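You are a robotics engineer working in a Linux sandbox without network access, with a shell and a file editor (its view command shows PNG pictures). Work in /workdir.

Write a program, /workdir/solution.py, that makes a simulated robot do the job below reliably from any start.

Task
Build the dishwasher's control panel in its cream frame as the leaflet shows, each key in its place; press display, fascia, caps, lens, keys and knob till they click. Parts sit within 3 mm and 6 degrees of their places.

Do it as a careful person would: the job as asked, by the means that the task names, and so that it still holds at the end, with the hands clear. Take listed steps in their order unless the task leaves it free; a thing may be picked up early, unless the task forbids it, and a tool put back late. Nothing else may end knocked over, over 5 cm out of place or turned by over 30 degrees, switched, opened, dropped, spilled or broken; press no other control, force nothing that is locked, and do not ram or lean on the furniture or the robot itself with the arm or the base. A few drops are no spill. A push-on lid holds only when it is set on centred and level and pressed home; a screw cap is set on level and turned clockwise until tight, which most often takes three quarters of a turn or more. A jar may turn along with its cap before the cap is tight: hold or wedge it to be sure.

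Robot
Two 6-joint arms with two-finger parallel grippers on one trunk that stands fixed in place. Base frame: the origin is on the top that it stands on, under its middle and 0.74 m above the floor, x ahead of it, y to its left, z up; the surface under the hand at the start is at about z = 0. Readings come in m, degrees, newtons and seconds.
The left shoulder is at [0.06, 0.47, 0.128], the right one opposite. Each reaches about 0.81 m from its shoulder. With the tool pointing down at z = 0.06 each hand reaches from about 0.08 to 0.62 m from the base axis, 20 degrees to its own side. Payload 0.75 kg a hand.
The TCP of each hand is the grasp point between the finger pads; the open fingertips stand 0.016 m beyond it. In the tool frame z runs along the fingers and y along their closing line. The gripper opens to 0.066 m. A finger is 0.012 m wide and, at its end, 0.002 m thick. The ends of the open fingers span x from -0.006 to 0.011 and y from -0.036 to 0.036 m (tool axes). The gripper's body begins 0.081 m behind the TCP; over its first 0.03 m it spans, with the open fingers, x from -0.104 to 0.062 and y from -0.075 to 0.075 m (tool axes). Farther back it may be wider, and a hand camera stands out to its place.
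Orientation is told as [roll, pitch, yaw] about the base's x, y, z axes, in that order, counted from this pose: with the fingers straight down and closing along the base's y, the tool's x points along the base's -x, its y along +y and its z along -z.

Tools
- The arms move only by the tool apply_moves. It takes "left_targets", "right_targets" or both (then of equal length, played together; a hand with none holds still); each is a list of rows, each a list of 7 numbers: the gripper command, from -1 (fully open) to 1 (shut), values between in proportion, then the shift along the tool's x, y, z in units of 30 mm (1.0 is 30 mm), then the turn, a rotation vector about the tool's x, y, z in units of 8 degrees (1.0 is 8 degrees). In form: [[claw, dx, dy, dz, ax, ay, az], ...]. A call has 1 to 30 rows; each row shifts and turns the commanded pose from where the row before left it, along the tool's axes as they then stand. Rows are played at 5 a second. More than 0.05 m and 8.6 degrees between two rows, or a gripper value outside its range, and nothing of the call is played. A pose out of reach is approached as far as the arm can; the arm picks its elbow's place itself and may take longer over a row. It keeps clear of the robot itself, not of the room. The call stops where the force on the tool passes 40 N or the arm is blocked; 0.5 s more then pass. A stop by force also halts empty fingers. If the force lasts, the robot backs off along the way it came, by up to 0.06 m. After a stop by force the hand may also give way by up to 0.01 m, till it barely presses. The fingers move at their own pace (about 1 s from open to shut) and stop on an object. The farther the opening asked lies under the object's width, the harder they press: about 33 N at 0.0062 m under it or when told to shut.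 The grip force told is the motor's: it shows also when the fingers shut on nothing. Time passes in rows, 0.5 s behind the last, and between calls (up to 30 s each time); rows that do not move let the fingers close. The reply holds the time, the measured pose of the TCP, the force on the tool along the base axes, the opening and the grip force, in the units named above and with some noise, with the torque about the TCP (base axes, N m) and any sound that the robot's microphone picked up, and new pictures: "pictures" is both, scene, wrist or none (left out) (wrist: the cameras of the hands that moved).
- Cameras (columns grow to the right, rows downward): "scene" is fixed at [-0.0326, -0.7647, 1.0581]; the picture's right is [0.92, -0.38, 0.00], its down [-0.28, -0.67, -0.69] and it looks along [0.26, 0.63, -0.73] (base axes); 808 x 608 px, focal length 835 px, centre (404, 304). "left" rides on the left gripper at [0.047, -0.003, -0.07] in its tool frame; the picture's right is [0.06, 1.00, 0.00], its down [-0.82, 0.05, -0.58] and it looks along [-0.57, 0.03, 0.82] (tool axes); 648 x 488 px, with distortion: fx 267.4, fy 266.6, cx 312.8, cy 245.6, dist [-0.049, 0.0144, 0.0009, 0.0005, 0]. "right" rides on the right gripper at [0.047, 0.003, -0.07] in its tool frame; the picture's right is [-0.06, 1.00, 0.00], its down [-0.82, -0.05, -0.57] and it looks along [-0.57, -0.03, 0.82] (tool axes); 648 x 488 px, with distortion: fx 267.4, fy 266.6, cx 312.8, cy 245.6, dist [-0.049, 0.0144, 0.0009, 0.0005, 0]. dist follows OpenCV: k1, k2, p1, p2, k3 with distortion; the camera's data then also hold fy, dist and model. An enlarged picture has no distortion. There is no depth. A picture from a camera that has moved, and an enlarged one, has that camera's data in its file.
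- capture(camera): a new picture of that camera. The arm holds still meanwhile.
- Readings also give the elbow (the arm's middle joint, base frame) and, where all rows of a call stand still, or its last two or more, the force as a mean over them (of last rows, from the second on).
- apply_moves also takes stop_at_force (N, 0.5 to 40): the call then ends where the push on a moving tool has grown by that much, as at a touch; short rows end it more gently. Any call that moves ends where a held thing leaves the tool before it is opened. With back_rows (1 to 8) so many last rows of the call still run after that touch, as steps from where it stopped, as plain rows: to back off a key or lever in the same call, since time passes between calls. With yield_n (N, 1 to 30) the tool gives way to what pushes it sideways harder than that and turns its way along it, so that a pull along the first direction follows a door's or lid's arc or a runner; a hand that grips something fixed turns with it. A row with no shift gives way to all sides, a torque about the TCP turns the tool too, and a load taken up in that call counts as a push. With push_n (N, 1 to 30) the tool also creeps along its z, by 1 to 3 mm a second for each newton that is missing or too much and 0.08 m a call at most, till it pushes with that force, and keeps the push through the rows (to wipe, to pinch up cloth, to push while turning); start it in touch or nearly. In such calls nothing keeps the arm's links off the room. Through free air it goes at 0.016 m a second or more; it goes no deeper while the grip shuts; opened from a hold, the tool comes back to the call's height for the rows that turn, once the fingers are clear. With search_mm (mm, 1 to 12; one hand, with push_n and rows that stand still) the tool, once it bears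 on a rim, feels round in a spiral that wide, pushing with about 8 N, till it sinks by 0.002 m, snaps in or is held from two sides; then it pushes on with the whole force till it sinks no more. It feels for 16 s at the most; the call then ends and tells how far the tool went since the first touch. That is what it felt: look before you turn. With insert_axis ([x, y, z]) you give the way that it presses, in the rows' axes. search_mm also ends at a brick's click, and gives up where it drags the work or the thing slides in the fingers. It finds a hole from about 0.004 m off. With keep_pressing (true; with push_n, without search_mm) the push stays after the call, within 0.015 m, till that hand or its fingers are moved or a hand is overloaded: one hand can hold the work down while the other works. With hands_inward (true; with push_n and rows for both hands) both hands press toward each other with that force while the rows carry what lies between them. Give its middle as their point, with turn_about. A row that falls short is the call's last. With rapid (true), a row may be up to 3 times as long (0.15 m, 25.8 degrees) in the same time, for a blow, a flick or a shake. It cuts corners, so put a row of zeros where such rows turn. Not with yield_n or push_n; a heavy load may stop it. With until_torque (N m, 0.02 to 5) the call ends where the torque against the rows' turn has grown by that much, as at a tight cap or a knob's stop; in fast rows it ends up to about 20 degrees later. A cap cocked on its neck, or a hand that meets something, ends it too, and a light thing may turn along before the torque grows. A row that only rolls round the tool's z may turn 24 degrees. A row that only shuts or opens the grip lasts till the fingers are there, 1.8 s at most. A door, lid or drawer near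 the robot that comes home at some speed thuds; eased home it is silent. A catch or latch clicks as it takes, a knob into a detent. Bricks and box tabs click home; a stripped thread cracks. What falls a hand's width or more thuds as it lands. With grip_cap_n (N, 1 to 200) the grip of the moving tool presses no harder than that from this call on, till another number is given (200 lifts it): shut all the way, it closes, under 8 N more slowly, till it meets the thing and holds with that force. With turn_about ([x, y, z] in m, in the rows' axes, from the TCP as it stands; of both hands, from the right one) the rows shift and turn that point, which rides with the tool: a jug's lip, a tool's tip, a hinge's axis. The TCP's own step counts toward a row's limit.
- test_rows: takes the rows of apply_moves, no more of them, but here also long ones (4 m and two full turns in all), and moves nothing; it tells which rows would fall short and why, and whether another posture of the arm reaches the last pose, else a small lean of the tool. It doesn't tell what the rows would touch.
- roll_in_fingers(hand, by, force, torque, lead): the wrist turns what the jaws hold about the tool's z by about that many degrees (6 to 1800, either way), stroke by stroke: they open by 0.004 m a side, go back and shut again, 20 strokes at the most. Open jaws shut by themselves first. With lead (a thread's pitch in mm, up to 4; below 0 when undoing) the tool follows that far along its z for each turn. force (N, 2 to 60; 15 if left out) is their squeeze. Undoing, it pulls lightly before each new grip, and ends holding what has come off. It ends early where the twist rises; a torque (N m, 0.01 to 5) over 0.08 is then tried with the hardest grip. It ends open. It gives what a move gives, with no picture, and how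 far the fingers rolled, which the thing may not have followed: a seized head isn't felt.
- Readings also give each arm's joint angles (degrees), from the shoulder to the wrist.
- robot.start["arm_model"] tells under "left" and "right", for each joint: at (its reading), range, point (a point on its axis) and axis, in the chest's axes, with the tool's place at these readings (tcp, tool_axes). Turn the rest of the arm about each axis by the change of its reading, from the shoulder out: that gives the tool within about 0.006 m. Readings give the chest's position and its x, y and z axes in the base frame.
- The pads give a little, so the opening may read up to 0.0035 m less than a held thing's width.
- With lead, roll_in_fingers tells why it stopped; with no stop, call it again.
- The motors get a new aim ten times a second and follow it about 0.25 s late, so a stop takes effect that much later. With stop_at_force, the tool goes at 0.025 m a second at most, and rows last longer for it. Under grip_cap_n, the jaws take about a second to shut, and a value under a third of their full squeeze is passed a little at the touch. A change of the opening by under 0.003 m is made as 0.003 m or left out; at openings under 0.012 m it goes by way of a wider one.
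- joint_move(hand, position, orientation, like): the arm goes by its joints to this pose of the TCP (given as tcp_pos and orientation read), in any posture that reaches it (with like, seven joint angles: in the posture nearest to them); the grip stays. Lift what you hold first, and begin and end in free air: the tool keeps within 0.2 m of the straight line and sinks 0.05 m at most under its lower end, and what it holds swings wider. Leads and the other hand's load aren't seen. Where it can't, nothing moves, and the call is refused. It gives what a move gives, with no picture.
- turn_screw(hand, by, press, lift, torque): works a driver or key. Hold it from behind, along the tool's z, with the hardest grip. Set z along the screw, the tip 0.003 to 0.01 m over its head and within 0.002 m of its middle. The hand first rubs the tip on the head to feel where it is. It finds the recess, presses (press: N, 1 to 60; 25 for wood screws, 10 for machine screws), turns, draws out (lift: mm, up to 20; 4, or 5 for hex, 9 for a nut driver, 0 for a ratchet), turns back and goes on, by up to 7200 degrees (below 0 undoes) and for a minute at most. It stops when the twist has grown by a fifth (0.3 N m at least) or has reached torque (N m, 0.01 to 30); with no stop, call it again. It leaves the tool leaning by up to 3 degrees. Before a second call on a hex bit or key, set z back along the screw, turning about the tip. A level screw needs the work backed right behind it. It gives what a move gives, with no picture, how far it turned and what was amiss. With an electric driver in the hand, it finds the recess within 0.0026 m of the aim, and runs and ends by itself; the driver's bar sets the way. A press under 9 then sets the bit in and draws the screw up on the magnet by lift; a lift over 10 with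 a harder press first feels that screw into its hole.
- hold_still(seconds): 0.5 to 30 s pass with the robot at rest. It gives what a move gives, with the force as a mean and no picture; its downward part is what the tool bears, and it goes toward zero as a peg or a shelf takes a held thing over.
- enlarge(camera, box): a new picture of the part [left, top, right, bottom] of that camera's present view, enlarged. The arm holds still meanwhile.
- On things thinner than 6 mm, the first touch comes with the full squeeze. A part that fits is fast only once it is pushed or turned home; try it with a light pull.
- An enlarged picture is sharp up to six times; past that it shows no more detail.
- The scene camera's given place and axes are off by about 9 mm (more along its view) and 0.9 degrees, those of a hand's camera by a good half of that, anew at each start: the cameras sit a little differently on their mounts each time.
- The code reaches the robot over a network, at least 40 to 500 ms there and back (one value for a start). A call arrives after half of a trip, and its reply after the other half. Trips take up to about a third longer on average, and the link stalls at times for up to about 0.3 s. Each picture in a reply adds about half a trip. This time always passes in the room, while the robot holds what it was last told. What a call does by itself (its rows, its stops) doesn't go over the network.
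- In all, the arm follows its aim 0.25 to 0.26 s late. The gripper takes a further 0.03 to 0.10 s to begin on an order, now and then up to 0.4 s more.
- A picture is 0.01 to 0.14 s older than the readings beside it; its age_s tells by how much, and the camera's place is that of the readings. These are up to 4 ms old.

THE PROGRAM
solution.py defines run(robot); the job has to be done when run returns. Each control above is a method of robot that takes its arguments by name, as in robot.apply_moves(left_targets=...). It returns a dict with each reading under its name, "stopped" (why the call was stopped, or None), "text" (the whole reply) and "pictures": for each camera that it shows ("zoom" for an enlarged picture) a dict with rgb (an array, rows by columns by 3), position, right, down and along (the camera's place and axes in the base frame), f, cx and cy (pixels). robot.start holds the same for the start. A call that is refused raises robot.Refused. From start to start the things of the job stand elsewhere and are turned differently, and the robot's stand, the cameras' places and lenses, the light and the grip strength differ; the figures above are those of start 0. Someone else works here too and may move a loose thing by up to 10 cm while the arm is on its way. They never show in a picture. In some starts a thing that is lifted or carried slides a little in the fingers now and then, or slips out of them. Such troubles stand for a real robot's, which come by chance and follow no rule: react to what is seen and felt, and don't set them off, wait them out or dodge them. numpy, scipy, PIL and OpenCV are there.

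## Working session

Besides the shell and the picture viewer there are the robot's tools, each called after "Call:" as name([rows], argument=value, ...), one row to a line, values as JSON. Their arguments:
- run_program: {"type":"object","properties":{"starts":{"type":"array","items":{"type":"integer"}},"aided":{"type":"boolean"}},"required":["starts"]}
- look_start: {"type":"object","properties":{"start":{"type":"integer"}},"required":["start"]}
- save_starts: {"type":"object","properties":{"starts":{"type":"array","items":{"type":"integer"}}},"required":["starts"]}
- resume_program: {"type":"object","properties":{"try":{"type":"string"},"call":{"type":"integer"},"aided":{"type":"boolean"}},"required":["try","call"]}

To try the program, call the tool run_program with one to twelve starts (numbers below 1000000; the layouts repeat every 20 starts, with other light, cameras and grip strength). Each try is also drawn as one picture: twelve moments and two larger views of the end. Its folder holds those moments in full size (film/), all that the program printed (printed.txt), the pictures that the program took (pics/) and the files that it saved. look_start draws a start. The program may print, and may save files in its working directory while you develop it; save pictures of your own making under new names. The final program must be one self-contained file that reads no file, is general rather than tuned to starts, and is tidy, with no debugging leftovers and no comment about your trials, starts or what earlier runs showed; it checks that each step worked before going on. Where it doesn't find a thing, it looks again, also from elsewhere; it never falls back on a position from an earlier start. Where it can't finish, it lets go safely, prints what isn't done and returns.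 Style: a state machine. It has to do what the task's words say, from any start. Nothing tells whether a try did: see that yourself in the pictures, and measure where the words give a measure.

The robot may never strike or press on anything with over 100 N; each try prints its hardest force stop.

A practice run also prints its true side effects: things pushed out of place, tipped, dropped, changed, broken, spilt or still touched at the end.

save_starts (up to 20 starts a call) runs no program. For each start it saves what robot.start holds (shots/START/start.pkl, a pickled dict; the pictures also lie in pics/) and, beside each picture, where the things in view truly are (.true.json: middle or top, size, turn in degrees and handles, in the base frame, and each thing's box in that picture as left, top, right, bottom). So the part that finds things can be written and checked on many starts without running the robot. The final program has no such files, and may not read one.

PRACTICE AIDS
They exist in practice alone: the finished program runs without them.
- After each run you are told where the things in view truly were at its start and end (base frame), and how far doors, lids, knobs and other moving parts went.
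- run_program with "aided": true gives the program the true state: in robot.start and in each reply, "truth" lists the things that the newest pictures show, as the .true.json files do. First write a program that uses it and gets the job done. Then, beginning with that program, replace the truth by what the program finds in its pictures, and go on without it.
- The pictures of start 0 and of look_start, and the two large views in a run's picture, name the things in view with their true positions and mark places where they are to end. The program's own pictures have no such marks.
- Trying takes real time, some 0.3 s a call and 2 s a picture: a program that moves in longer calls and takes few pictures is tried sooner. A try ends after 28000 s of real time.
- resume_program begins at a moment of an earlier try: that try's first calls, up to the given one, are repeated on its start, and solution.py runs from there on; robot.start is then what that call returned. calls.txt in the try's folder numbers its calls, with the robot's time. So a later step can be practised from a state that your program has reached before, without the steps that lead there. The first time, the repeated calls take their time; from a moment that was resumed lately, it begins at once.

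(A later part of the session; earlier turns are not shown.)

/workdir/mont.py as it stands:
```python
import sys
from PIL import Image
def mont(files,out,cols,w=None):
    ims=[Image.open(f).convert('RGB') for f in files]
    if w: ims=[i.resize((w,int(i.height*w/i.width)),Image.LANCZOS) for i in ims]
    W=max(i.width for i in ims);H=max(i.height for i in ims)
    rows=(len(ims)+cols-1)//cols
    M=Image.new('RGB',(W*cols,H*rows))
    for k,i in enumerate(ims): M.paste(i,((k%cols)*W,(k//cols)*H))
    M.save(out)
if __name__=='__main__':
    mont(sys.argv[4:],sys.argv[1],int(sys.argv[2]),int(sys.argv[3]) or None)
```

```bash
cd /workdir && cp /tmp/cand.py solution.py && cp /tmp/cand.py bak/final_045.py && rm -rf bak/src_045 && cp -r src bak/src_045; cat runs/036_start333/printed.txt; grep -l "cannot make out the frame and" runs/03[2-7]_*/printed.txt; cat src/f_calibration.py; ls runs/044_start333/pics | grep png | head -60 | tr '\n' ' '
```

```text
The panel is built.


# ---------------------------------------------------------------- calibration

ERROR_SIZES = np.array([25, 25, 4, 4] + [2.5] * 5 + [6] * 3 + [1] * 3)


def whitener(covariance):
    return np.linalg.inv(np.linalg.cholesky(covariance))


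def fit_frame(picture, guess, needed):
    """Finds the frame in a picture whose camera may be some centimetres and degrees off; None if it fails."""
    swings = picture.pose @ grid_of((0, 0, 0, 5, 5, 6), (1, 1, 1, 0.5, 0.5, 1)) @ inverse(picture.pose)
    best = None
    for across, along in itertools.product((0, 30, -30), (0, 25, -25, 50, -50, 75, -75)):
        start = guess @ shifted(along, across)
        rough, = likely_poses([picture], FRAME.shape, [swings @ start], 0.0075)
        for lift in 0, -10, 10:
            fit = Fit([picture], FRAME.shape, rough @ shifted(z=lift), (10, 10, 10, 4, 4, 4), (8, 6, 4, 3))
            if fit.count > 250 and fit.share > (best.share if best else needed):
                best = fit
        if best and best.share > 0.92:
            break
    return best


def pins_shown(picture, pose):
    """How orange the picture is where the frame's pins would stand."""
    pixels = picture.project(carry(inverse(picture.pose) @ pose, [(x, y, 12) for x, y in PINS]))
    rgb = picture.colours(pixels[:, None] + np.array(list(itertools.product(range(-2, 3), repeat=2)))) + 8
    return float(((rgb[..., 0] > 2 * rgb[..., 2]).mean(1) * picture.shows(pixels)).sum())


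class Calibration:
    """Finds an arm's errors from views of the frame and of its own fingertips."""

    def __init__(self, arm, frame, needed):
        self.arm, self.frame, self.needed = arm, frame, needed
        self.views, self.pictures, self.tips = [], [], None
        self.pins = 0.0     # above zero if the frame faces the way it was taken to

    def add(self, picture):
        """Takes in a picture from the present pose; tells whether the frame was found in it."""
        arm = self.arm
        self._measure_tips(picture)
        fit = fit_frame(picture, self.frame, self.needed)
        if fit is None:
            return False
        self.pins += pins_shown(picture, fit.pose) - pins_shown(picture, fit.pose @ turned('z', 180))
        floor = np.diag(np.square([0.4, 0.4, 0.4, 0.15, 0.1, 0.1]))
        self.views.append((arm.angles, inverse(picture.pose) @ fit.pose, whitener(fit.covariance + floor)))
        arm.set_errors(least_squares(self._misses, arm.errors, loss='soft_l1', f_scale=2, x_scale=ERROR_SIZES).x)
        return True

    def _measure_tips(self, picture):
        if self.tips is not None and len(self.pictures) >= 4:
            return
        picture = picture.duplicate()
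        picture.pose, picture.free[:] = np.eye(4), 1
        self.pictures.append(picture)
        shape, told = finger_shape(WIDE_OPEN), inverse(self.arm.told_mount) @ TIPS
        rough, = likely_poses([picture], shape, [told @ grid_of((12, 12, 12), 1.2)], 0.0056)
        fit = Fit(self.pictures, shape, told, (8, 8, 8, 1, 1, 1), (5, 3, 3), start=rough)
        if fit.share > 0.6:
            self.tips = fit.pose, whitener(fit.covariance + np.diag(np.square([0.3, 0.2, 0.3, 1, 1, 0.1])))
        else:
            self.pictures.pop()

    def _misses(self, errors):
        arm = self.arm
        arm.set_errors(errors)
        misses = [errors / ERROR_SIZES]
        for angles, seen, weights in self.views:
            misses.append(weights @ twist_of(inverse(arm.pose_at(angles) @ arm.mount @ seen) @ self.frame))
        if self.tips is not None:
            misses.append(self.tips[1] @ twist_of(inverse(arm.mount @ self.tips[0])))
        return np.concatenate(misses)
000_left.png 000_right.png 000_scene.png 007_right.png 010_right.png 013_right.png 016_right.png 019_right.png 022_right.png 025_right.png 028_right.png 032_right.png 035_right.png 042_left.png 049_right.png 052_right.png 055_right.png 058_right.png 061_right.png 063_right.png 066_right.png 069_right.png 072_right.png 075_right.png 081_left.png 087_right.png 090_right.png 092_right.png 095_right.png 097_right.png 100_right.png 102_right.png 105_right.png 108_right.png 111_right.png 117_left.png 122_right.png 125_right.png 127_right.png 129_right.png 132_right.png 134_right.png 136_right.png 139_right.png 142_right.png 144_right.png 150_left.png 156_right.png 158_right.png 160_right.png 162_right.png 166_right.png 168_right.png 170_right.png 173_right.png 176_right.png 178_right.png 180_right.png 182_right.png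 185_right.png 
```

```bash
cd /workdir && cat src/b_vision.py
```

```text
# ---------------------------------------------------------------- edge models


class Shape:
    """A rigid thing as points along its edges, and the solids that may hide them."""

    def __init__(self, spacing=1.5, fewest=1):
        self.spacing, self.fewest = spacing, fewest
        self.rows = np.zeros((0, 14))   # point, tangent, rounding, two face normals, edge number
        self.boxes, self.drums = [], []

    def _add(self, points, tangents, rounding=0.0, faces=((0, 0, 0), (0, 0, 0))):
        count = len(points)
        number = self.rows[-1, 13] + 1 if len(self.rows) else 0
        columns = [points, tangents, [rounding], faces[0], faces[1], [number]]
        rows = np.hstack([np.broadcast_to(c, (count, np.shape(c)[-1])) for c in columns])
        self.rows = np.vstack([self.rows, rows])

    def line(self, a, b, rounding=0.0, faces=((0, 0, 0), (0, 0, 0))):
        a, b = np.array(a, float), np.array(b, float)
        length = np.linalg.norm(b - a)
        count = max(self.fewest, int(length / self.spacing - 0.637))
        steps = (np.arange(count) + 1.0) / (count + 1)
        self._add(a + steps[:, None] * (b - a), (b - a) / length, rounding, faces)

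    def rectangle(self, x, y, length, width, z):
        corners = [(x + i * length / 2, y + j * width / 2, z)
                   for i, j in ((-1, -1), (1, -1), (1, 1), (-1, 1))]
        for k in range(4):
            self.line(corners[k - 1], corners[k])

    def circle(self, x, y, radius, z, side=0):
        """A level circle; with a side of 1 or -1 it shows only where its outer or inner wall does."""
        count = max(8, int(2 * math.pi * radius / self.spacing + 0.137))
        angle = np.arange(count) * 2 * math.pi / count
        outward = np.c_[np.cos(angle), np.sin(angle), np.zeros(count)]
        self._add((x, y, z) + radius * outward, np.cross((0, 0, 1), outward), 0.0, [side * outward] * 2)

    def solid(self, x, y, length, width, bottom, top):
        self.boxes.append([[x - length / 2, y - width / 2, bottom], [x + length / 2, y + width / 2, top]])

    def drum(self, x, y, radius, bottom, top):
        self.drums.append([x, y, radius, bottom, top])

    def block(self, x, y, length, width, bottom, top, rounding=0.0):
        """A box with its twelve edges; rounded edges count only where they form the outline."""
        middle = np.array([x, y, (bottom + top) / 2])
        half = np.array([length, width, top - bottom]) / 2 - rounding
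        self.boxes.append([middle - half - 0.6 * rounding, middle + half + 0.6 * rounding])
        axes = np.eye(3)
        for k in range(3):
            for i, j in ((-1, -1), (1, -1), (1, 1), (-1, 1)):
                faces = (i * axes[k - 1], j * axes[k - 2])
                centre = middle + (faces[0] + faces[1]) * half
                self.line(centre - axes[k] * half, centre + axes[k] * half, rounding, faces)

    def include(self, other, pose=np.eye(4), edges=True):
        """Takes in another shape that lies square to this one."""
        if edges:
            rows = other.rows.copy()
            rows[:, :3] = carry(pose, rows[:, :3])
            for k in (3, 7, 10):
                rows[:, k:k + 3] = rows[:, k:k + 3] @ pose[:3, :3].T
            rows[:, 13] += self.rows[-1, 13] + 1 if len(self.rows) else 0
            self.rows = np.vstack([self.rows, rows])
        self.boxes += [np.sort(carry(pose, box), axis=0) for box in other.boxes]
        for x, y, radius, bottom, top in other.drums:
            foot = carry(pose, (x, y, bottom))
            self.drum(foot[0], foot[1], radius, foot[2], foot[2] + top - bottom)
        return self

    def hides(self, points, eye, margin=-0.06):
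        """Which points a solid, grown by the margin, hides from the eye."""
        ray = eye - points
        ray[np.abs(ray) < 1e-9] = 1e-9
        hidden = np.zeros(len(points), bool)
        if self.boxes:
            boxes = np.array(self.boxes)
            low = (boxes[None, :, 0] - margin - points[:, None]) / ray[:, None]
            high = (boxes[None, :, 1] + margin - points[:, None]) / ray[:, None]
            enter = np.maximum(np.minimum(low, high).max(2), 0)
            leave = np.minimum(np.maximum(low, high).min(2), 1)
            hidden |= (enter < leave).any(1)
        for x, y, radius, bottom, top in self.drums:
            span = np.sort((np.array([bottom - margin, top + margin]) - points[:, 2:]) / ray[:, 2:], 1)
            enter, leave = np.maximum(span[:, 0], 0), np.minimum(span[:, 1], 1)
            offset = points[:, :2] - (x, y)
            nearest = -(offset * ray[:, :2]).sum(1) / (ray[:, :2] ** 2).sum(1)
            nearest = np.clip(nearest, enter, leave)
            gap = np.linalg.norm(offset + nearest[:, None] * ray[:, :2], axis=1)
            hidden |= (enter < leave) & (gap < radius + margin)
        return hidden

    def outline(self, eye):
        """All edge points as the eye would see them, and which of them it does see."""
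        points, tangents, rounding = self.rows[:, :3], self.rows[:, 3:6], self.rows[:, 6]
        first, second = self.rows[:, 7:10], self.rows[:, 10:13]
        ray = eye - points
        outward = unit(np.cross(tangents, ray))
        outward *= np.sign((outward * (first + second)).sum(1))[:, None]
        points = points + rounding[:, None] * outward
        facing = np.array([(ray * first).sum(1), (ray * second).sum(1)])
        seen = np.where(rounding == 0, facing.max(0) >= 0, facing.prod(0) < 0)
        return points, seen & ~self.hides(points, eye)


# ---------------------------------------------------------------- pictures


class Picture:
    """One picture as an ideal pinhole view, with the camera's pose as the robot reads it."""

    def __init__(self, data):
        axes = np.array([data['right'], data['down'], data['along']], float).T
        self.pose = rigid(Rotation.from_matrix(axes).as_matrix(), 1000 * np.array(data['position']))
        self.focal = float(data['f'])
        self.centre = np.array([data['cx'], data['cy']], float) - 0.5
        rgb = np.ascontiguousarray(data['rgb'])
        if 'dist' in data:
            lens = np.array([[self.focal, 0, self.centre[0]], [0, data['fy'], self.centre[1]], [0, 0, 1]])
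            ideal = lens.copy()
            ideal[1, 1] = self.focal
            rgb = cv2.undistort(rgb, lens, np.array(data['dist'], float), None, ideal)
        self.rgb = cv2.GaussianBlur(rgb.astype(np.float32), (0, 0), 0.6)
        self.size = np.array(rgb.shape[1::-1])
        self.free = np.ones(rgb.shape[:2], np.uint8)    # 0 where the fingers are in the way

    def duplicate(self):
        other = copy.copy(self)
        other.free = self.free.copy()
        return other

    def blank(self, outline):
        """Marks a polygon, given in the camera's axes, as being in the way."""
        corners = np.round(self.project(outline)).astype(np.int32)
        cv2.fillPoly(self.free, [corners], 0)
        cv2.polylines(self.free, [corners], True, 0, 5 + int(self.focal / 90))

    def grain(self, blur):
        """The direction of the edges, as doubled angles that count by their clearness, and where it is known."""
        across, down = (cv2.Sobel(self.rgb, cv2.CV_32F, *order) / 8 for order in ((1, 0), (0, 1)))
        terms = [(across * across).sum(2), (down * down).sum(2), (across * down).sum(2)]
        xx, yy, xy = np.array(terms) / (terms[0] + terms[1] + 16)
        return cv2.GaussianBlur(np.dstack([xx - yy, 2 * xy, np.ones_like(xx)]) * self.free[..., None], (0, 0), blur)

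    def reaches(self, doubt):
        """Shrinking search widths (pixels) for edges that may be some millimetres off at the fingertips."""
        return [max(3, round(share * doubt * self.focal / 100)) for share in (1, 0.5, 0.25, 0.12)]

    def project(self, points):
        """Pixels of points that are given in the camera's axes."""
        return self.centre + self.focal * points[..., :2] / np.maximum(points[..., 2:], 1.0)

    def shows(self, pixels, border=4):
        inside = ((pixels >= border) & (pixels <= self.size - 1 - border)).all(-1)
        index = np.clip(np.round(pixels), 0, self.size - 1).astype(int)
        return inside & (self.free[index[..., 1], index[..., 0]] > 0)

    def colours(self, pixels):
        pixels = np.asarray(pixels, np.float32)
        return cv2.remap(self.rgb, pixels, None, cv2.INTER_LINEAR, borderMode=cv2.BORDER_REPLICATE)

    def contrast(self, pixels, normals, reach):
        """The colour gradient across each edge point, from -reach to reach pixels."""
        across = np.arange(-reach - 2, reach + 3)[None, :, None] * normals[:, None]
        along = normals[:, None, ::-1] * (1, -1)
        profile = sum(self.colours(pixels[:, None] + across + k * along) for k in (-3, -1.5, 0, 1.5, 3)) / 5
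        return np.linalg.norm(profile[:, 2:] - profile[:, :-2], axis=2) / 2


class Trace:
    """The visible edge points of a shape in one picture, and the picture's edges near them."""

    def __init__(self, picture, shape, pose, reach, blockers=()):
        self.picture = picture
        view = inverse(picture.pose) @ pose
        eye = inverse(view)[:3, 3]
        points, seen = shape.outline(eye)
        ahead = carry(view, points)
        pixels = picture.project(ahead)
        seen &= (ahead[:, 2] > 20) & picture.shows(pixels)
        for other, other_pose in blockers:
            into = inverse(other_pose) @ pose
            seen[seen] = ~other.hides(carry(into, points[seen]), carry(into, eye), 0.7)
        along = picture.project(carry(view, points + 0.1 * shape.rows[:, 3:6])) - pixels
        seen &= np.linalg.norm(along, axis=1) > 0.025 * picture.focal / np.maximum(ahead[:, 2], 1)
        normals = unit(along)[:, ::-1] * (1, -1)
        index = np.flatnonzero(seen)
        index = index[~self._crowded(pixels[index], normals[index], shape.rows[index, 13])]
        self.points, self.edges = points[index], shape.rows[index, 13]
        self.pixels, self.normals = pixels[index], normals[index]
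        self.offsets = self.strengths = np.zeros((len(index), 1))
        if len(index):
            self._search(reach)

    @staticmethod
    def _crowded(pixels, normals, edges):
        """Points whose edge runs too close to another one to be told from it."""
        crowded = np.zeros(len(pixels), bool)
        if len(pixels) > 1:
            a, b = cKDTree(pixels).query_pairs(7.0, output_type='ndarray').T
            parallel = np.abs((normals[a] * normals[b]).sum(1)) > 0.9
            close = np.abs(((pixels[a] - pixels[b]) * normals[a]).sum(1)) < 2.2
            clash = parallel & close & (edges[a] != edges[b])
            crowded[a[clash]] = crowded[b[clash]] = True
        return crowded

    def _search(self, reach):
        gradient = self.picture.contrast(self.pixels, self.normals, reach)
        left, middle, right = gradient[:, :-2], gradient[:, 1:-1], gradient[:, 2:]
        peak = (middle >= left) & (middle > right) & (middle > 1.5)
        self.strengths = np.where(peak, middle, 0)
        bend = np.minimum(left - 2 * middle + right, -1e-6)
        self.offsets = np.arange(-reach, reach + 1) + np.clip(0.5 * (left - right) / bend, -0.5, 0.5)

    def misses(self, pose, spread):
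        """Each point's distance (pixels) from its likeliest picture edge, its weight and its slopes."""
        view = inverse(self.picture.pose) @ pose
        ahead = carry(view, self.points)
        moved = ((self.picture.project(ahead) - self.pixels) * self.normals).sum(1)
        gaps = moved[:, None] - self.offsets
        merit = np.sqrt(self.strengths) * np.exp(-0.5 * np.minimum((gaps / (1.5 * spread)) ** 2, 50))
        rows, best = np.arange(len(gaps)), merit.argmax(1)
        miss, strength = gaps[rows, best], self.strengths[rows, best]
        weight = np.minimum(strength / 6, 1) * np.maximum(1 - (miss / (3 * spread)) ** 2, 0) ** 2
        push = np.c_[self.normals, -(self.normals * ahead[:, :2]).sum(1) / ahead[:, 2]]
        push = (push * self.picture.focal / ahead[:, 2:]) @ view[:3, :3]
        return miss, weight, np.c_[push, np.radians(np.cross(self.points, push))]

    def evidence(self, pose, spread):
        """The normal equations for the pose, allowing that each edge as a whole is a little off."""
        miss, weight, slopes = self.misses(pose, spread)
        terms, weight = np.c_[slopes, miss], weight / max(spread, 1.5) ** 2
        on_edge = (self.edges == np.unique(self.edges)[:, None]) * weight
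        sums, totals = on_edge @ terms, on_edge.sum(1)
        bias = 0.25 ** 2 + 0.08 ** 2 * (on_edge @ np.square(slopes[:, :3]).sum(1)) / np.maximum(totals, 1e-9)
        return (terms.T * weight) @ terms - (sums.T / (1 / bias + totals)) @ sums

    def hits(self, pose):
        """How clearly, from 0 to 1, each point lies on an edge of the picture."""
        tolerance = max(1.0, self.picture.focal / 500)
        miss, weight, _ = self.misses(pose, 0.6 * tolerance)
        return weight * (weight > 0.1) * (np.abs(miss) < tolerance)


def edge_merits(picture, grain, shape, poses):
    """How well a shape's edges lie on the picture's, for many poses that look much like the middle one."""
    trace = Trace(picture, shape, poses[len(poses) // 2], 1)
    if not len(trace.points):
        return np.zeros(len(poses))
    step = max(1, round(len(trace.points) / (60 if len(poses) > 10000 else 200)))
    points, (nx, ny) = trace.points[::step].astype(np.float32), trace.normals[::step].T
    merits = []
    for views in np.array_split((inverse(picture.pose) @ poses).astype(np.float32), len(poses) // 2000 + 1):
        ahead = points @ views[:, :3, :3].transpose(0, 2, 1) + views[:, None, :3, 3]
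        met = cv2.remap(grain, picture.project(ahead).astype(np.float32), None, cv2.INTER_NEAREST)
        known = np.maximum(met[..., 2].sum(1), max(0.7 * len(points), 30))
        merits.append((met[..., 0] @ (nx * nx - ny * ny) + met[..., 1] @ (2 * nx * ny)) / known)
    return np.concatenate(merits)


def likely_poses(pictures, shape, groups, blur=0.004, allowed=True):
    """The best allowed pose out of each group of poses, the likeliest first; the blur is an angle."""
    grains = [picture.grain(blur * picture.focal) for picture in pictures]
    found = []
    for poses in groups:
        merits = allowed * sum(edge_merits(picture, grain, shape, poses) for picture, grain in zip(pictures, grains))
        found.append((merits.max(), poses[merits.argmax()].copy()))
    return [pose for _, pose in sorted(found, key=lambda pair: -pair[0])]


class Fit:
    """Lays a shape's edges on those of the pictures, held near a guess by its uncertainty."""

    def __init__(self, pictures, shape, guess, doubt, reaches=(8, 4, 3), blockers=(), start=None):
        self.pose = guess if start is None else start
        prior = np.diag(1 / np.square(doubt)) if np.ndim(doubt) == 1 else np.linalg.inv(doubt)
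        for reach in reaches:
            traces = [Trace(picture, shape, self.pose, reach, blockers) for picture in pictures]
            for spread in np.maximum(reach * np.array([0.5, 0.35, 0.25, 0.18]), 0.6):
                terms = sum(trace.evidence(self.pose, spread) for trace in traces)
                information = terms[:6, :6] + prior
                pull = terms[:6, 6] + prior @ twist_of(inverse(guess) @ self.pose)
                self.pose = self.pose @ pose_of(-np.linalg.solve(information, pull))
        self.covariance = np.linalg.inv(information)
        self.change = twist_of(inverse(guess) @ self.pose)
        self.strain = math.sqrt(self.change @ prior @ self.change)
        hits = np.concatenate([trace.hits(self.pose) for trace in traces])
        self.count, self.share = len(hits), np.count_nonzero(hits) / max(len(hits), 1)
        self.merit = (self.share + hits.sum() / max(len(hits), 1)) / 2


def best_of(fits):
    """The fit that suits the picture best without straying far from its guess."""
    return max(fits, key=lambda fit: fit.merit - 0.02 * fit.strain)


def best_fit(picture, shape, guess, groups, doubt, blockers=()):
    """The best of the fits that begin at a guess and at the likeliest poses around it."""
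    starts = [guess] + likely_poses([picture], shape, groups)[:4]
    fits = [Fit([picture], shape, start, doubt, picture.reaches(2), blockers) for start in starts]
    return max(fits, key=lambda fit: fit.merit)
```

```bash
cd /workdir && P=runs/044_start333/pics; python3 mont.py /tmp/c333.png 4 400 $P/000_right.png $P/007_right.png $P/010_right.png $P/013_right.png $P/016_right.png $P/019_right.png $P/022_right.png $P/025_right.png $P/028_right.png $P/032_right.png $P/035_right.png $P/042_left.png; ls runs/036_start333/pics | grep png | head -24 | tr '\n' ' '; P=runs/036_start333/pics;  python3 mont.py /tmp/c333b.png 4 400 $(ls $P/*right.png | head -8)
```

```text
000_left.png 000_right.png 000_scene.png 007_right.png 010_right.png 013_right.png 016_right.png 018_right.png 021_right.png 024_right.png 026_right.png 030_right.png 032_right.png 035_right.png 037_right.png 041_left.png 044_left.png 048_left.png 050_left.png 053_left.png 055_left.png 059_left.png 061_left.png 064_left.png 
```

View /tmp/c333.png

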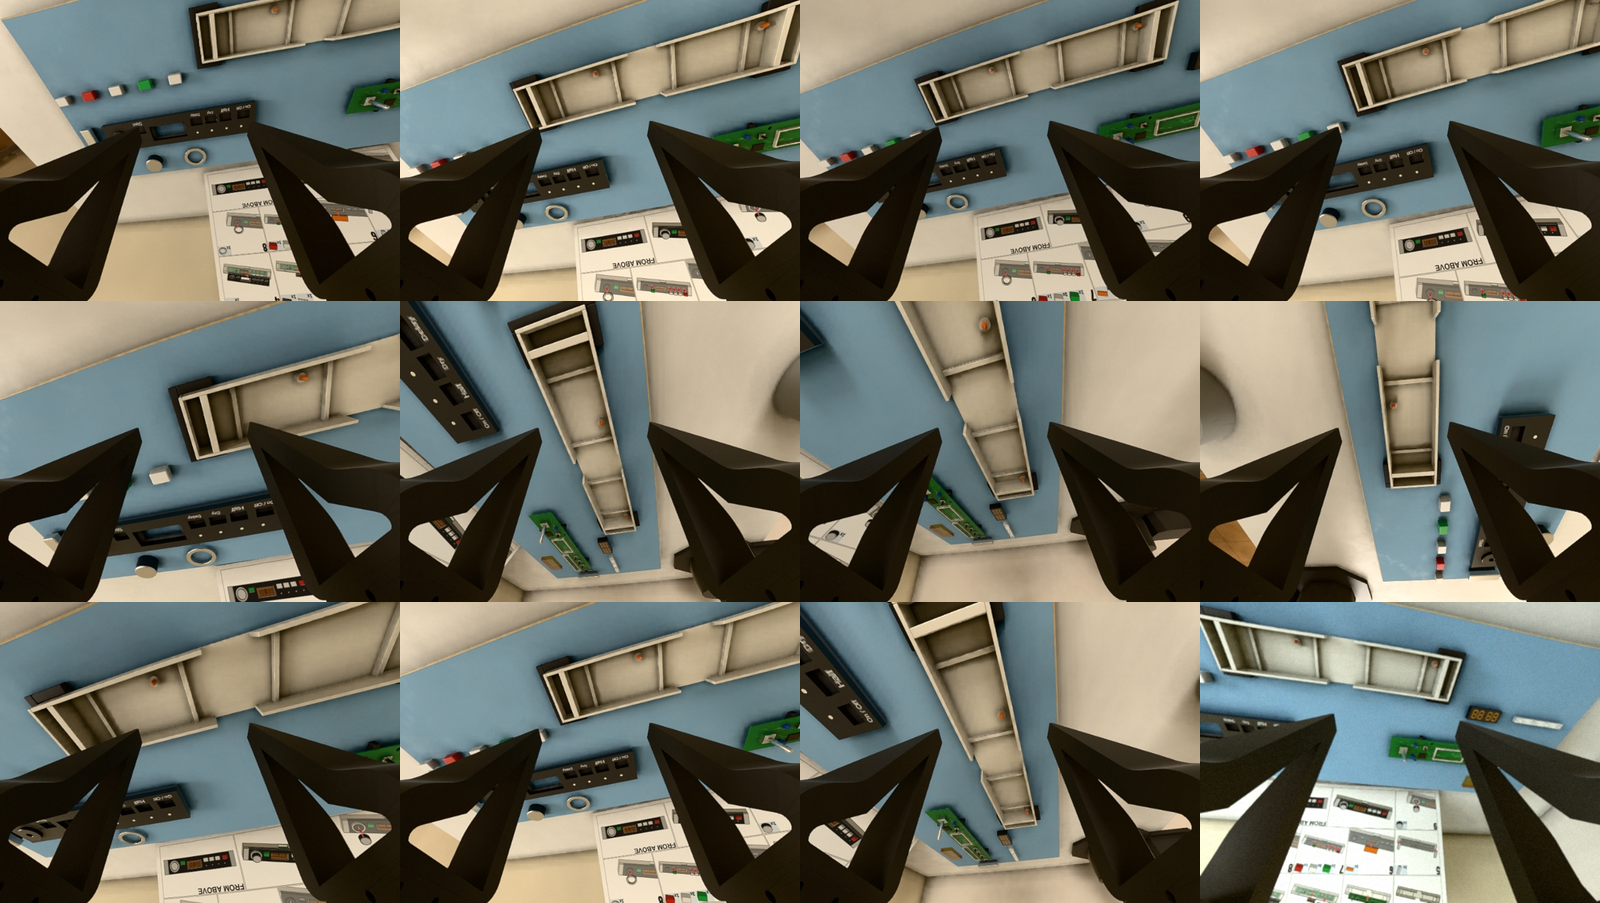

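```bash
cd /workdir && cat src/g_finding.py | sed -n 1,107p; cat runs/044_start333/pics/007_right.json; ls *.py; sed -n 1,60p mock.py
```

```text
# ---------------------------------------------------------------- finding things on the blue mat

CELL = 2.0      # of the view from above


def mat_colour(picture):
    """The mat is the bluest large surface, whatever the light; glaring parts of it do not count."""
    rgb = picture.rgb[picture.free > 0][::7]
    rgb = rgb[(rgb[:, 2] > np.maximum(0.85 * rgb[:, 1], 50)) & (rgb[:, 2] < 250)]
    if len(rgb) < 100:
        return np.array([110.0, 140.0, 165.0])
    blueness = np.log((rgb[:, 2] + 8) / (rgb[:, 0] + 8))
    return np.median(rgb[blueness > np.percentile(blueness, 92) - 0.1], axis=0)


def colour_classes(rgb, mat):
    """Sorts colours by how they differ from the mat's, which takes out the light and the camera's cast."""
    ratio = np.log((rgb + 8) / (mat + 8))
    red, green, light = ratio[..., 0] - ratio[..., 2], ratio[..., 1] - ratio[..., 2], ratio.mean(-1)
    classes = {'blue': (red < 0.22) & (green < 0.22) & (rgb.min(-1) < 245),
               'green': (green > red + 0.1) & (green > 0.3),
               'red': red > green + 0.75,
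               'amber': (green > 0.55) & (red > green - 0.1) & (red < green + 0.75)}
    classes['grey'] = ~np.any(list(classes.values()), axis=0)
    classes['light'] = classes['grey'] & (light > -0.25)
    classes['dim'] = (classes['grey'] & ~classes['light']) | classes['amber']
    return classes


def colours_at(picture, points):
    """The colour classes at a grid of points, and which of these the picture shows."""
    ahead = carry(inverse(picture.pose), points)
    pixels = picture.project(ahead)
    shown = picture.shows(pixels, 8) & (ahead[..., 2] > 20)
    return colour_classes(picture.colours(pixels), mat_colour(picture)), shown


def flat_grid(half_length, half_width, step, z=0.0):
    return np.stack(np.meshgrid(ticks(half_length, step), ticks(half_width, step), z), -1)[:, :, 0]


def colour_shares(picture, kind, pose, seated=False):
    """How much of a part's face has its colour, and how much of a band around it."""
    length, width, height = kind.face
    points = flat_grid(length / 2 + 8, width / 2 + 8, 1.0, height)
    classes, shown = colours_at(picture, carry(pose, points))
    depths = kind.depths(points[..., 0], points[..., 1])
    zones = shown & (depths > 1), shown & (depths < -3) & (depths > -8)
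    coloured = classes[kind.tint or kind.colour] | (classes[kind.colour] & (not seated))
    return [(coloured & zone).sum() / max(zone.sum(), 1) for zone in zones]


def unmistakable(fit):
    """Whether the edges fit so well that the colours, which the panel may spoil, count for little."""
    return fit.share > 0.9 and fit.count > 200


class TopView:
    """What a picture shows steeply enough, as seen from straight above, for things at one height."""

    def __init__(self, picture, height):
        eye = picture.pose[:3, 3]
        reach = 1.3 * (eye[2] - height)
        self.points = flat_grid(reach, reach, CELL, height) + (*eye[:2], 0)
        self.classes, self.known = colours_at(picture, self.points)
        self.known &= np.linalg.norm((self.points - eye)[..., :2], axis=2) < reach
        blue = cv2.erode((self.classes['blue'] & self.known).astype(np.uint8), np.ones((3, 3)))
        self.on_mat = np.zeros_like(blue)
        if blue.any():
            cv2.fillConvexPoly(self.on_mat, cv2.convexHull(cv2.findNonZero(blue)), 1)

    def share(self, cells, stencil):
        """For each place, the share of the stencil's known cells that are among the given ones."""
        known = cv2.filter2D(self.known.astype(np.float32), -1, stencil, borderType=cv2.BORDER_CONSTANT)
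        found = cv2.filter2D((cells & self.known).astype(np.float32), -1, stencil, borderType=cv2.BORDER_CONSTANT)
        return found / np.maximum(known, 1), known / stencil.sum()


def stencil(kind, yaw, margin):
    """The cells of a kind's face, grown by a margin."""
    half = math.hypot(*kind.face[:2]) / 2 + 16
    points = carry(turned('z', -yaw), flat_grid(half, half, CELL))
    return np.clip((kind.depths(points[..., 0], points[..., 1]) + margin) / CELL + 0.5, 0, 1).astype(np.float32)


def sightings(picture, kind, barred=None):
    """Places where a patch of the kind's colour and size lies, the likeliest first, with their merits."""
    view = TopView(picture, MAT_HEIGHT + kind.rest + kind.face[2])
    coloured = view.classes[kind.colour]
    if barred is not None:
        view.known &= ~barred(view.points)
    yaws = np.arange(0, 180, 5 if kind.face[0] > 90 else 10) if kind.period else [0]
    merits = []
    for yaw in yaws:
        inside, seen = view.share(coloured, stencil(kind, yaw, -0.5))
        around, framed = view.share(coloured, stencil(kind, yaw, 8) - stencil(kind, yaw, 2))
        merits.append((inside - around) * np.clip(seen / 0.85, 0, 1) * (0.8 + 0.2 * framed) * view.on_mat)
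    merit, turn = np.max(merits, axis=0), np.argmax(merits, axis=0)
    found = []
    while merit.max() > 0.35 and len(found) < 4:
        cell = np.unravel_index(merit.argmax(), merit.shape)
        x, y, _ = view.points[cell]
        found.append((float(merit[cell]), planar(x, y, MAT_HEIGHT + kind.rest, yaws[turn[cell]])))
        merit[np.linalg.norm(view.points[..., :2] - (x, y), axis=2) < 0.4 * max(kind.face[:2]) + 8] = 0
    return found
{"position": [0.2534, -0.023, 0.2509], "right": [0.1502, 0.9884, -0.024], "down": [0.8769, -0.122, 0.4649], "along": [0.4565, -0.0908, -0.885], "f": 267.4, "cx": 312.8, "cy": 245.6, "fy": 266.6, "dist": [-0.049, 0.0144, 0.0009, 0.0005, 0], "model": "radial", "age_s": 0.046}_built.py
an2.py
ba0.py
ba1.py
cal1.py
dbg.py
dev.py
e1.py
e2.py
e3.py
e4.py
e5.py
ex1.py
ex2.py
ex3.py
ex4.py
ex5.py
ex6.py
ex7.py
exlib.py
exp_spin.py
exp_spin2.py
exp_spin3.py
fin1.py
fin2.py
kin.py
ld.py
lv.py
m4.py
mk.py
mock.py
mockx.py
mont.py
or1.py
plot.py
pm.py
probe_spin.py
reinit.py
sh.py
sm.py
solution.py
st.py
st2.py
st3.py
st4.py
sub.py
t1.py
t10.py
t11.py
t12.py
t13.py
t14.py
t15.py
t16.py
t17.py
t18.py
t19.py
t2.py
t20.py
t21.py
t22.py
t23.py
t24.py
t25.py
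t26.py
t27.py
t28.py
t29.py
t3.py
t30.py
t31.py
t32.py
t33.py
t34.py
t35.py
t36.py
t37.py
t38.py
t39.py
t4.py
t40.py
t41.py
t42.py
t43.py
t44.py
t45.py
t46.py
t47.py
t48.py
t49.py
t5.py
t50.py
t51.py
t52.py
t53.py
t54.py
t55.py
t56.py
t57.py
t58.py
t59.py
t6.py
t7.py
t8.py
t9.py
t_guide.py
tab.py
vf.py
# kinematic stand-in for smoke tests: runs solution.py (dev or final build) with stubbed perception
import sys,os,pickle,random,importlib.util,numpy as np,json,traceback
def main(n,chaos,seed=0):
    os.makedirs('/tmp/mock',exist_ok=True); os.chdir('/tmp/mock'); random.seed(seed)
    sp=importlib.util.spec_from_file_location('solution','/workdir/solution.py'); S=importlib.util.module_from_spec(sp); sys.modules['solution']=S; sp.loader.exec_module(S)
    st=pickle.load(open(f'/workdir/shots/{n}/start.pkl','rb')); y0=[85,35,-15][n]
    site=S.planar(278,y0,22,-90); G={}
    place={'circuit board':[(-220,130)],'fascia':[(220,130)],'display':[(-235,45)],'light guide':[(-345,45)],'lens':[(-300,203)],'end cap':[(-395,130),(395,130)],'option key':[(205,45),(305,45),(405,45)],'start key':[(255,45)],'power key':[(355,45)],'dial ring':[(200,207)],'knob':[(290,207)]}
    ji=S.Job.__init__
    def init(J,r): ji(J,r); G['J']=J
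    S.Job.__init__=init
    S.Job.find_frame=lambda J:site
    def add(c,p): c.views.append(0); c.tips=1; c.pins=1; return True
    S.Calibration.add=add
    def sight(p,k,*a,**kw):
        J=G['J']; i=sum(s.kind is k for s in S.STEPS[:14-len(J.todo)]); return [(0.9,site@S.shifted(*uv,k.rest)) for uv in place[k.name][i:]]
    S.sightings=sight
    fi=S.Fit.__init__
    def fit(s,pictures,shape,guess,doubt,reaches=(3,),blockers=(),start=None):
        fi(s,pictures,shape,guess,doubt,reaches[-1:],blockers,start); s.pose=guess; s.change=np.zeros(6); s.strain=0; s.count=300; s.share=s.merit=0.3 if random.random()<chaos else 0.95
    S.Fit.__init__=fit
    bp=S.likely_poses
    def lp(p,sh,groups,*a,**k):
        gs=[g[len(g)//2:len(g)//2+1] for g in groups]; bp(p,sh,gs[:2],*a[:1]); J=G['J']
        ref=J.lying if J.held is None else J.arm.pose@J.held
        if sh is J.bench.built: ref=J.bench.frame
        return sorted([g[0] for g in gs],key=lambda g:np.abs(g-ref)[:3,:3].sum())
    S.likely_poses=lp
    cs=S.colour_shares; S.colour_shares=lambda *a,**k:(cs(*a,**k),(0.9,0.1))[1]
    fp=S.Bench.free_places; S.Bench.free_places=lambda B,k,w:(fp(B,k,w),[w])[1]
    if hasattr(S,'mock_patch'): pass
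    exec(open('/workdir/mockx.py').read(),{'S':S,'G':G,'site':site,'np':np,'random':random,'chaos':chaos})
    class R:
        start=st
        class Refused(Exception): pass
        cmd={}; op={'left':66,'right':66}; clock=0; has=False; calls=0
        def apply_moves(r,**k):
            J=G['J']; side='left' if 'left_targets' in k else 'right'; a=J.arms[side=='right']; rows=k[side+'_targets']; r.calls+=1
            assert 1<=len(rows)<=30; json.dumps(k); c=r.cmd.setdefault(side,a.told.copy()); text='';stopped=None
            for row in rows:
                t=np.array(row[1:])*S.ROW_UNITS; assert np.linalg.norm(t[:3])<=50 and np.linalg.norm(t[3:])<=8.6 and abs(row[0])<=1; c=c@S.pose_of(t)
            r.cmd[side]=c; r.clock+=0.2*len(rows)+0.8; f=sys._getframe(); names=[]
            while f: names.append(f.f_code.co_name); f=f.f_back
            told=c
            if 'push' in names or 'rub' in names: told=a.told
            if 'press' in names and 'push' in names and random.random()>0.4: text='heard: snap'
            if 'grasp' in names and 'grip' in names and rows[-1][0]>0.9: r.has=random.random()>chaos
            if rows[-1][0]<0.9: r.has=False
            if r.has and 'grip' not in names and random.random()<chaos/2: r.has=False; stopped='stopped in row 1: the held thing left the tool; x'
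            op=J.grip.width-1 if r.has else 33*(1-rows[-1][0])
            q=a.chain.solve(told,a.angles if np.linalg.norm((told-a.told)[:3,3])<30 else a.angles_for(told@S.TIPS) if a.angles_for(told@S.TIPS) is not None else a.angles)
            q=a.angles if q is None else q; q7=np.zeros(7); q7[S.JOINTS]=q
            e=S.Rotation.from_matrix((told@S.inverse(S.DOWN))[:3,:3]).as_euler('xyz',degrees=True)
            return {side+'_tcp_pos':told[:3,3]/1000,side+'_orientation':e,side+'_joint angles':q7,side+'_opening':op/1000,side+'_force':[0,0,0],side+'_gripper_force':0,'text':text,'stopped':stopped,'clock':r.clock,'pictures':{}}
        def capture(r,camera): r.calls+=1; return {'text':'','stopped':None,'pictures':{camera:st['pictures'][camera]}}
        def enlarge(r,camera,box):
            json.dumps(box); assert 0<=box[0]<box[2]<=648 and 0<=box[1]<box[3]<=488,box
            r.calls+=1; return {'text':'','stopped':None,'pictures':{'zoom':st['pictures'][camera]}}
    r=R(); S.run(r); print('layout',n,'clock',round(r.clock),'calls',r.calls)
if __name__=='__main__':
```

```bash
cd /workdir && cat src/h_bench.py; sed -n 1,97p src/a_head.py
```

```text
# ---------------------------------------------------------------- the work place

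FRAME_DOUBT = np.diag(np.square([2, 2, 1.5, 0.5, 0.5, 0.5]))


class Bench:
    """What is known of the frame, of what is built in it, and of the mat around it."""

    def __init__(self, site):
        self.site = site            # where the frame was first seen, with y away from the robot
        self.frame = site           # its pose, as last seen by the working arm
        self.doubt = FRAME_DOUBT
        self.built = Shape().include(FRAME.shape)
        self.lookouts = []          # pictures of the mat, the newest last
        self.ruled_out = []         # places where the wanted part turned out not to be

    def side_of(self, arm):
        """-1 or 1: at which end of the frame an arm stands."""
        return np.sign(carry(inverse(self.site), arm.shoulder)[0])

    # ---- the panel

    def see_frame(self, picture, blockers=()):
        """Sees anew where the frame is; tells whether the picture shows that."""
        doubt = self.doubt + np.diag(np.square([0.5, 0.5, 0.5, 0.15, 0.15, 0.15]))
        fit, needed = Fit([picture], self.built, self.frame, doubt, picture.reaches(2.5), blockers), 0.65
        if fit.share < needed and fit.count > 100:     # less will do if a wide search finds no other place
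            groups = [self.frame @ turned('z', yaw) @ grid_of((24, 24), 1) for yaw in ticks(5, 0.5)]
            other = best_fit(picture, self.built, self.frame, groups, FRAME_DOUBT, blockers)
            fit, needed = (fit, 0.53) if apart(other.pose, fit.pose) < 2.5 else (other, needed)
        seen = fit.share > needed and fit.count > 100
        if seen:
            self.frame, self.doubt = fit.pose, fit.covariance
        return seen

    def in_frame(self, points):
        return (np.abs(carry(inverse(self.frame), points)[..., :2]) < (178, 36)).all(-1)

    def has_room(self, points):
        """To which points things can come down without meeting the panel or the mat."""
        points = carry(inverse(self.frame), points)
        return (points[:, 2] > -1) & ~self.built.hides(points, np.array([0, 0, 1e5]), 0.7)

    def top_along(self, kind, start, goal):
        """The height of the highest thing that a part may meet between two places."""
        tops = np.vstack([self.built.rows[:, :3]] + [(x, y, top) for x, y, _, _, top in self.built.drums])
        tops = carry(self.frame, tops)
        height = MAT_HEIGHT + 20
        for share in np.linspace(0, 1, 40):
            local = carry(inverse(rigid(goal[:3, :3], (start + share * (goal - start))[:3, 3])), tops)
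            near = (np.abs(local[:, :2]) < np.array(kind.face[:2]) / 2 + (20, 25)).all(1)
            height = tops[near, 2].max(initial=height)
        return height

    # ---- the mat

    def spot(self, kind, seat):
        """Where the lookouts show a part of a kind, of several the nearest to a seat; None if nowhere."""
        seen = [(merit - apart(pose, seat) / 3000, pose)
                for picture in self.lookouts for merit, pose in sightings(picture, kind, self.in_frame)
                if merit > 0.55 and all(apart(pose, place) > 14 for place in self.ruled_out)]
        return max(seen, key=lambda pair: pair[0])[1] if seen else None

    def forget(self, kind, pose):
        """Paints a part that has been taken away out of the lookouts."""
        corners = kind.corners(pose, 5)
        corners = np.vstack([corners, corners + (0, 0, 40 * (kind is BOARD))])
        for picture in self.lookouts:
            ahead = carry(inverse(picture.pose), corners)
            if ahead[:, 2].min() > 20:
                outline = cv2.convexHull(picture.project(ahead).astype(np.int32))
                cv2.fillConvexPoly(picture.rgb, outline, mat_colour(picture).tolist())

    def free_places(self, kind, wanted):
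        """Places where the mat is bare enough for a part and the fingers, the nearest to a wanted one first."""
        places = wanted @ grid_of((240, 120), 15)
        patch = flat_grid(kind.face[0] / 2 + 10, kind.face[1] / 2 + 18, 4).reshape(-1, 3)
        points = np.array([carry(place, patch) for place in places])
        bare = np.zeros(points.shape[:2], bool)
        for picture in self.lookouts:
            classes, shown = colours_at(picture, points)
            bare[shown] = classes['blue'][shown]
        return sorted(places[bare.mean(1) > 0.98], key=lambda place: apart(place, wanted))

    # ---- a part that has gone astray

    def may_lie(self, pictures, kind, middles, holes):
        """At which points the middle of a part can be."""
        feet = middles - (0, 0, kind.face[2] / 2 - 4)
        in_hole = cKDTree(np.array(holes)[:, :2, 3]).query(feet[:, :2])[0] < 10
        possible = self.has_room(feet) | in_hole
        if max(kind.face) < 40:     # a small part rests on what is right under it, and shows by its colour
            possible &= ~self.has_room(feet - (0, 0, 12)) | in_hole
            for picture in pictures:
                tops = np.resize(feet + (0, 0, kind.face[2] - 4), (len(feet) // 100 + 1, 100, 3))
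                classes, shown = colours_at(picture, tops)
                possible &= (classes[kind.colour] | ~shown).ravel()[:len(feet)]
        return possible

    def hunt(self, pictures, kind, around, holes):
        """Finds a part that lies anyhow near a place: on the mat, on the panel or in one of its holes."""
        pictures = [picture.duplicate() for picture in pictures]
        for picture in pictures:
            for pixel in Trace(picture, self.built, self.frame, 1).pixels:
                cv2.circle(picture.free, np.round(pixel).astype(int).tolist(), round(picture.focal / 250), 0, -1)
        height, step = kind.face[2], min(12, 340 / max(kind.face))
        yaws = ticks(min(89, 15 * step), step) if kind.period else [0]
        rise = (self.top_along(kind, around, around) - MAT_HEIGHT) / 2
        middles = shifted(*around[:2, 3], MAT_HEIGHT + rise + height / 2) @ grid_of((60, 60, rise + 2), (2, 2, 4))
        allowed, blockers = self.may_lie(pictures, kind, middles[:, :3, 3], holes), [(self.built, self.frame)]

        def convincing(fit):
            inside, outside = colour_shares(pictures[0], kind, fit.pose)
            coloured = inside > kind.cover / 2 if unmistakable(fit) else inside > kind.cover and outside <= kind.halo
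            return (fit.share > 0.75 and fit.count > 40 and coloured
                    and self.may_lie(pictures, kind, carry(fit.pose, [(0, 0, height / 2)]), holes)[0])

        for tilts in [np.eye(4)], [turned(axis, angle) for axis in 'xy' for angle in (-24, 24)]:
            groups = (middles @ (turned('z', yaw_of(around) + yaw) @ tilt @ shifted(z=-height / 2))
                      for yaw in yaws for tilt in tilts)
            fits = [Fit(pictures, kind.shape, start, (3, 3, 4, 10, 10, 5), pictures[0].reaches(2), blockers)
                    for start in likely_poses(pictures, kind.shape, groups, 0.005, allowed)[:10]]
            fits = list(filter(convincing, fits))
            if fits:
                return max(fits, key=lambda fit: fit.merit * min(fit.count / 60, 1)).pose
        return None
"""Builds the dishwasher's control panel in its frame, in the leaflet's order."""
import copy
import itertools
import math
import re
from dataclasses import dataclass, replace

import cv2
import numpy as np
from scipy.optimize import least_squares
from scipy.spatial import cKDTree
from scipy.spatial.transform import Rotation

# ---------------------------------------------------------------- geometry
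# Lengths are in millimetres, poses are 4 x 4 matrices.


def rigid(rotation=None, shift=(0, 0, 0)):
    pose = np.eye(4)
    if rotation is not None:
        pose[:3, :3] = rotation
    pose[:3, 3] = shift
    return pose


def shifted(x=0.0, y=0.0, z=0.0):
    return rigid(None, (x, y, z))


def turned(axis, degrees):
    return rigid(Rotation.from_euler(axis, degrees, degrees=True).as_matrix())


def planar(x, y, z, yaw):
    return shifted(x, y, z) @ turned('z', yaw)


def inverse(pose):
    return rigid(pose[:3, :3].T, -pose[:3, :3].T @ pose[:3, 3])


def carry(pose, points):
    return np.asarray(points, float) @ pose[:3, :3].T + pose[:3, 3]


def pose_of(twist):
    """The pose for a shift (mm) and a rotation vector (degrees)."""
    return rigid(Rotation.from_rotvec(twist[3:], degrees=True).as_matrix(), twist[:3])


def twist_of(pose):
    return np.r_[pose[:3, 3], Rotation.from_matrix(pose[:3, :3]).as_rotvec(degrees=True)]


def ticks(span, step):
    return np.arange(-(span // step), span // step + 1) * step


def grid_of(spans, step):
    """All poses whose first twist values lie within the spans, a step apart; the middle one is nil."""
    axes = [ticks(span, size) for span, size in zip(spans, np.broadcast_to(step, len(spans)))]
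    twists = np.stack(np.meshgrid(*axes, *[0] * (6 - len(spans)), indexing='ij'), -1).reshape(-1, 6)
    poses = np.tile(np.eye(4), (len(twists), 1, 1))
    poses[:, :3, :3] = Rotation.from_rotvec(twists[:, 3:], degrees=True).as_matrix()
    poses[:, :3, 3] = twists[:, :3]
    return poses


def yaw_of(pose):
    return math.degrees(math.atan2(pose[1, 0] - pose[0, 1], pose[0, 0] + pose[1, 1]))


def tilt_of(pose):
    return math.degrees(math.acos(np.clip(pose[2, 2], -1, 1)))


def at_height(pose, height):
    return shifted(z=height - pose[2, 3]) @ pose


def levelled(pose):
    return planar(*pose[:3, 3], yaw_of(pose))


def apart(first, second):
    """How far two poses are from each other, seen from above."""
    return float(np.linalg.norm((first - second)[:2, 3]))


def wrap(angle, period=360.0):
    return (angle + period / 2) % period - period / 2


def unit(vectors):
    vectors = np.asarray(vectors, float)
    return vectors / np.maximum(np.linalg.norm(vectors, axis=-1, keepdims=True), 1e-12)
```

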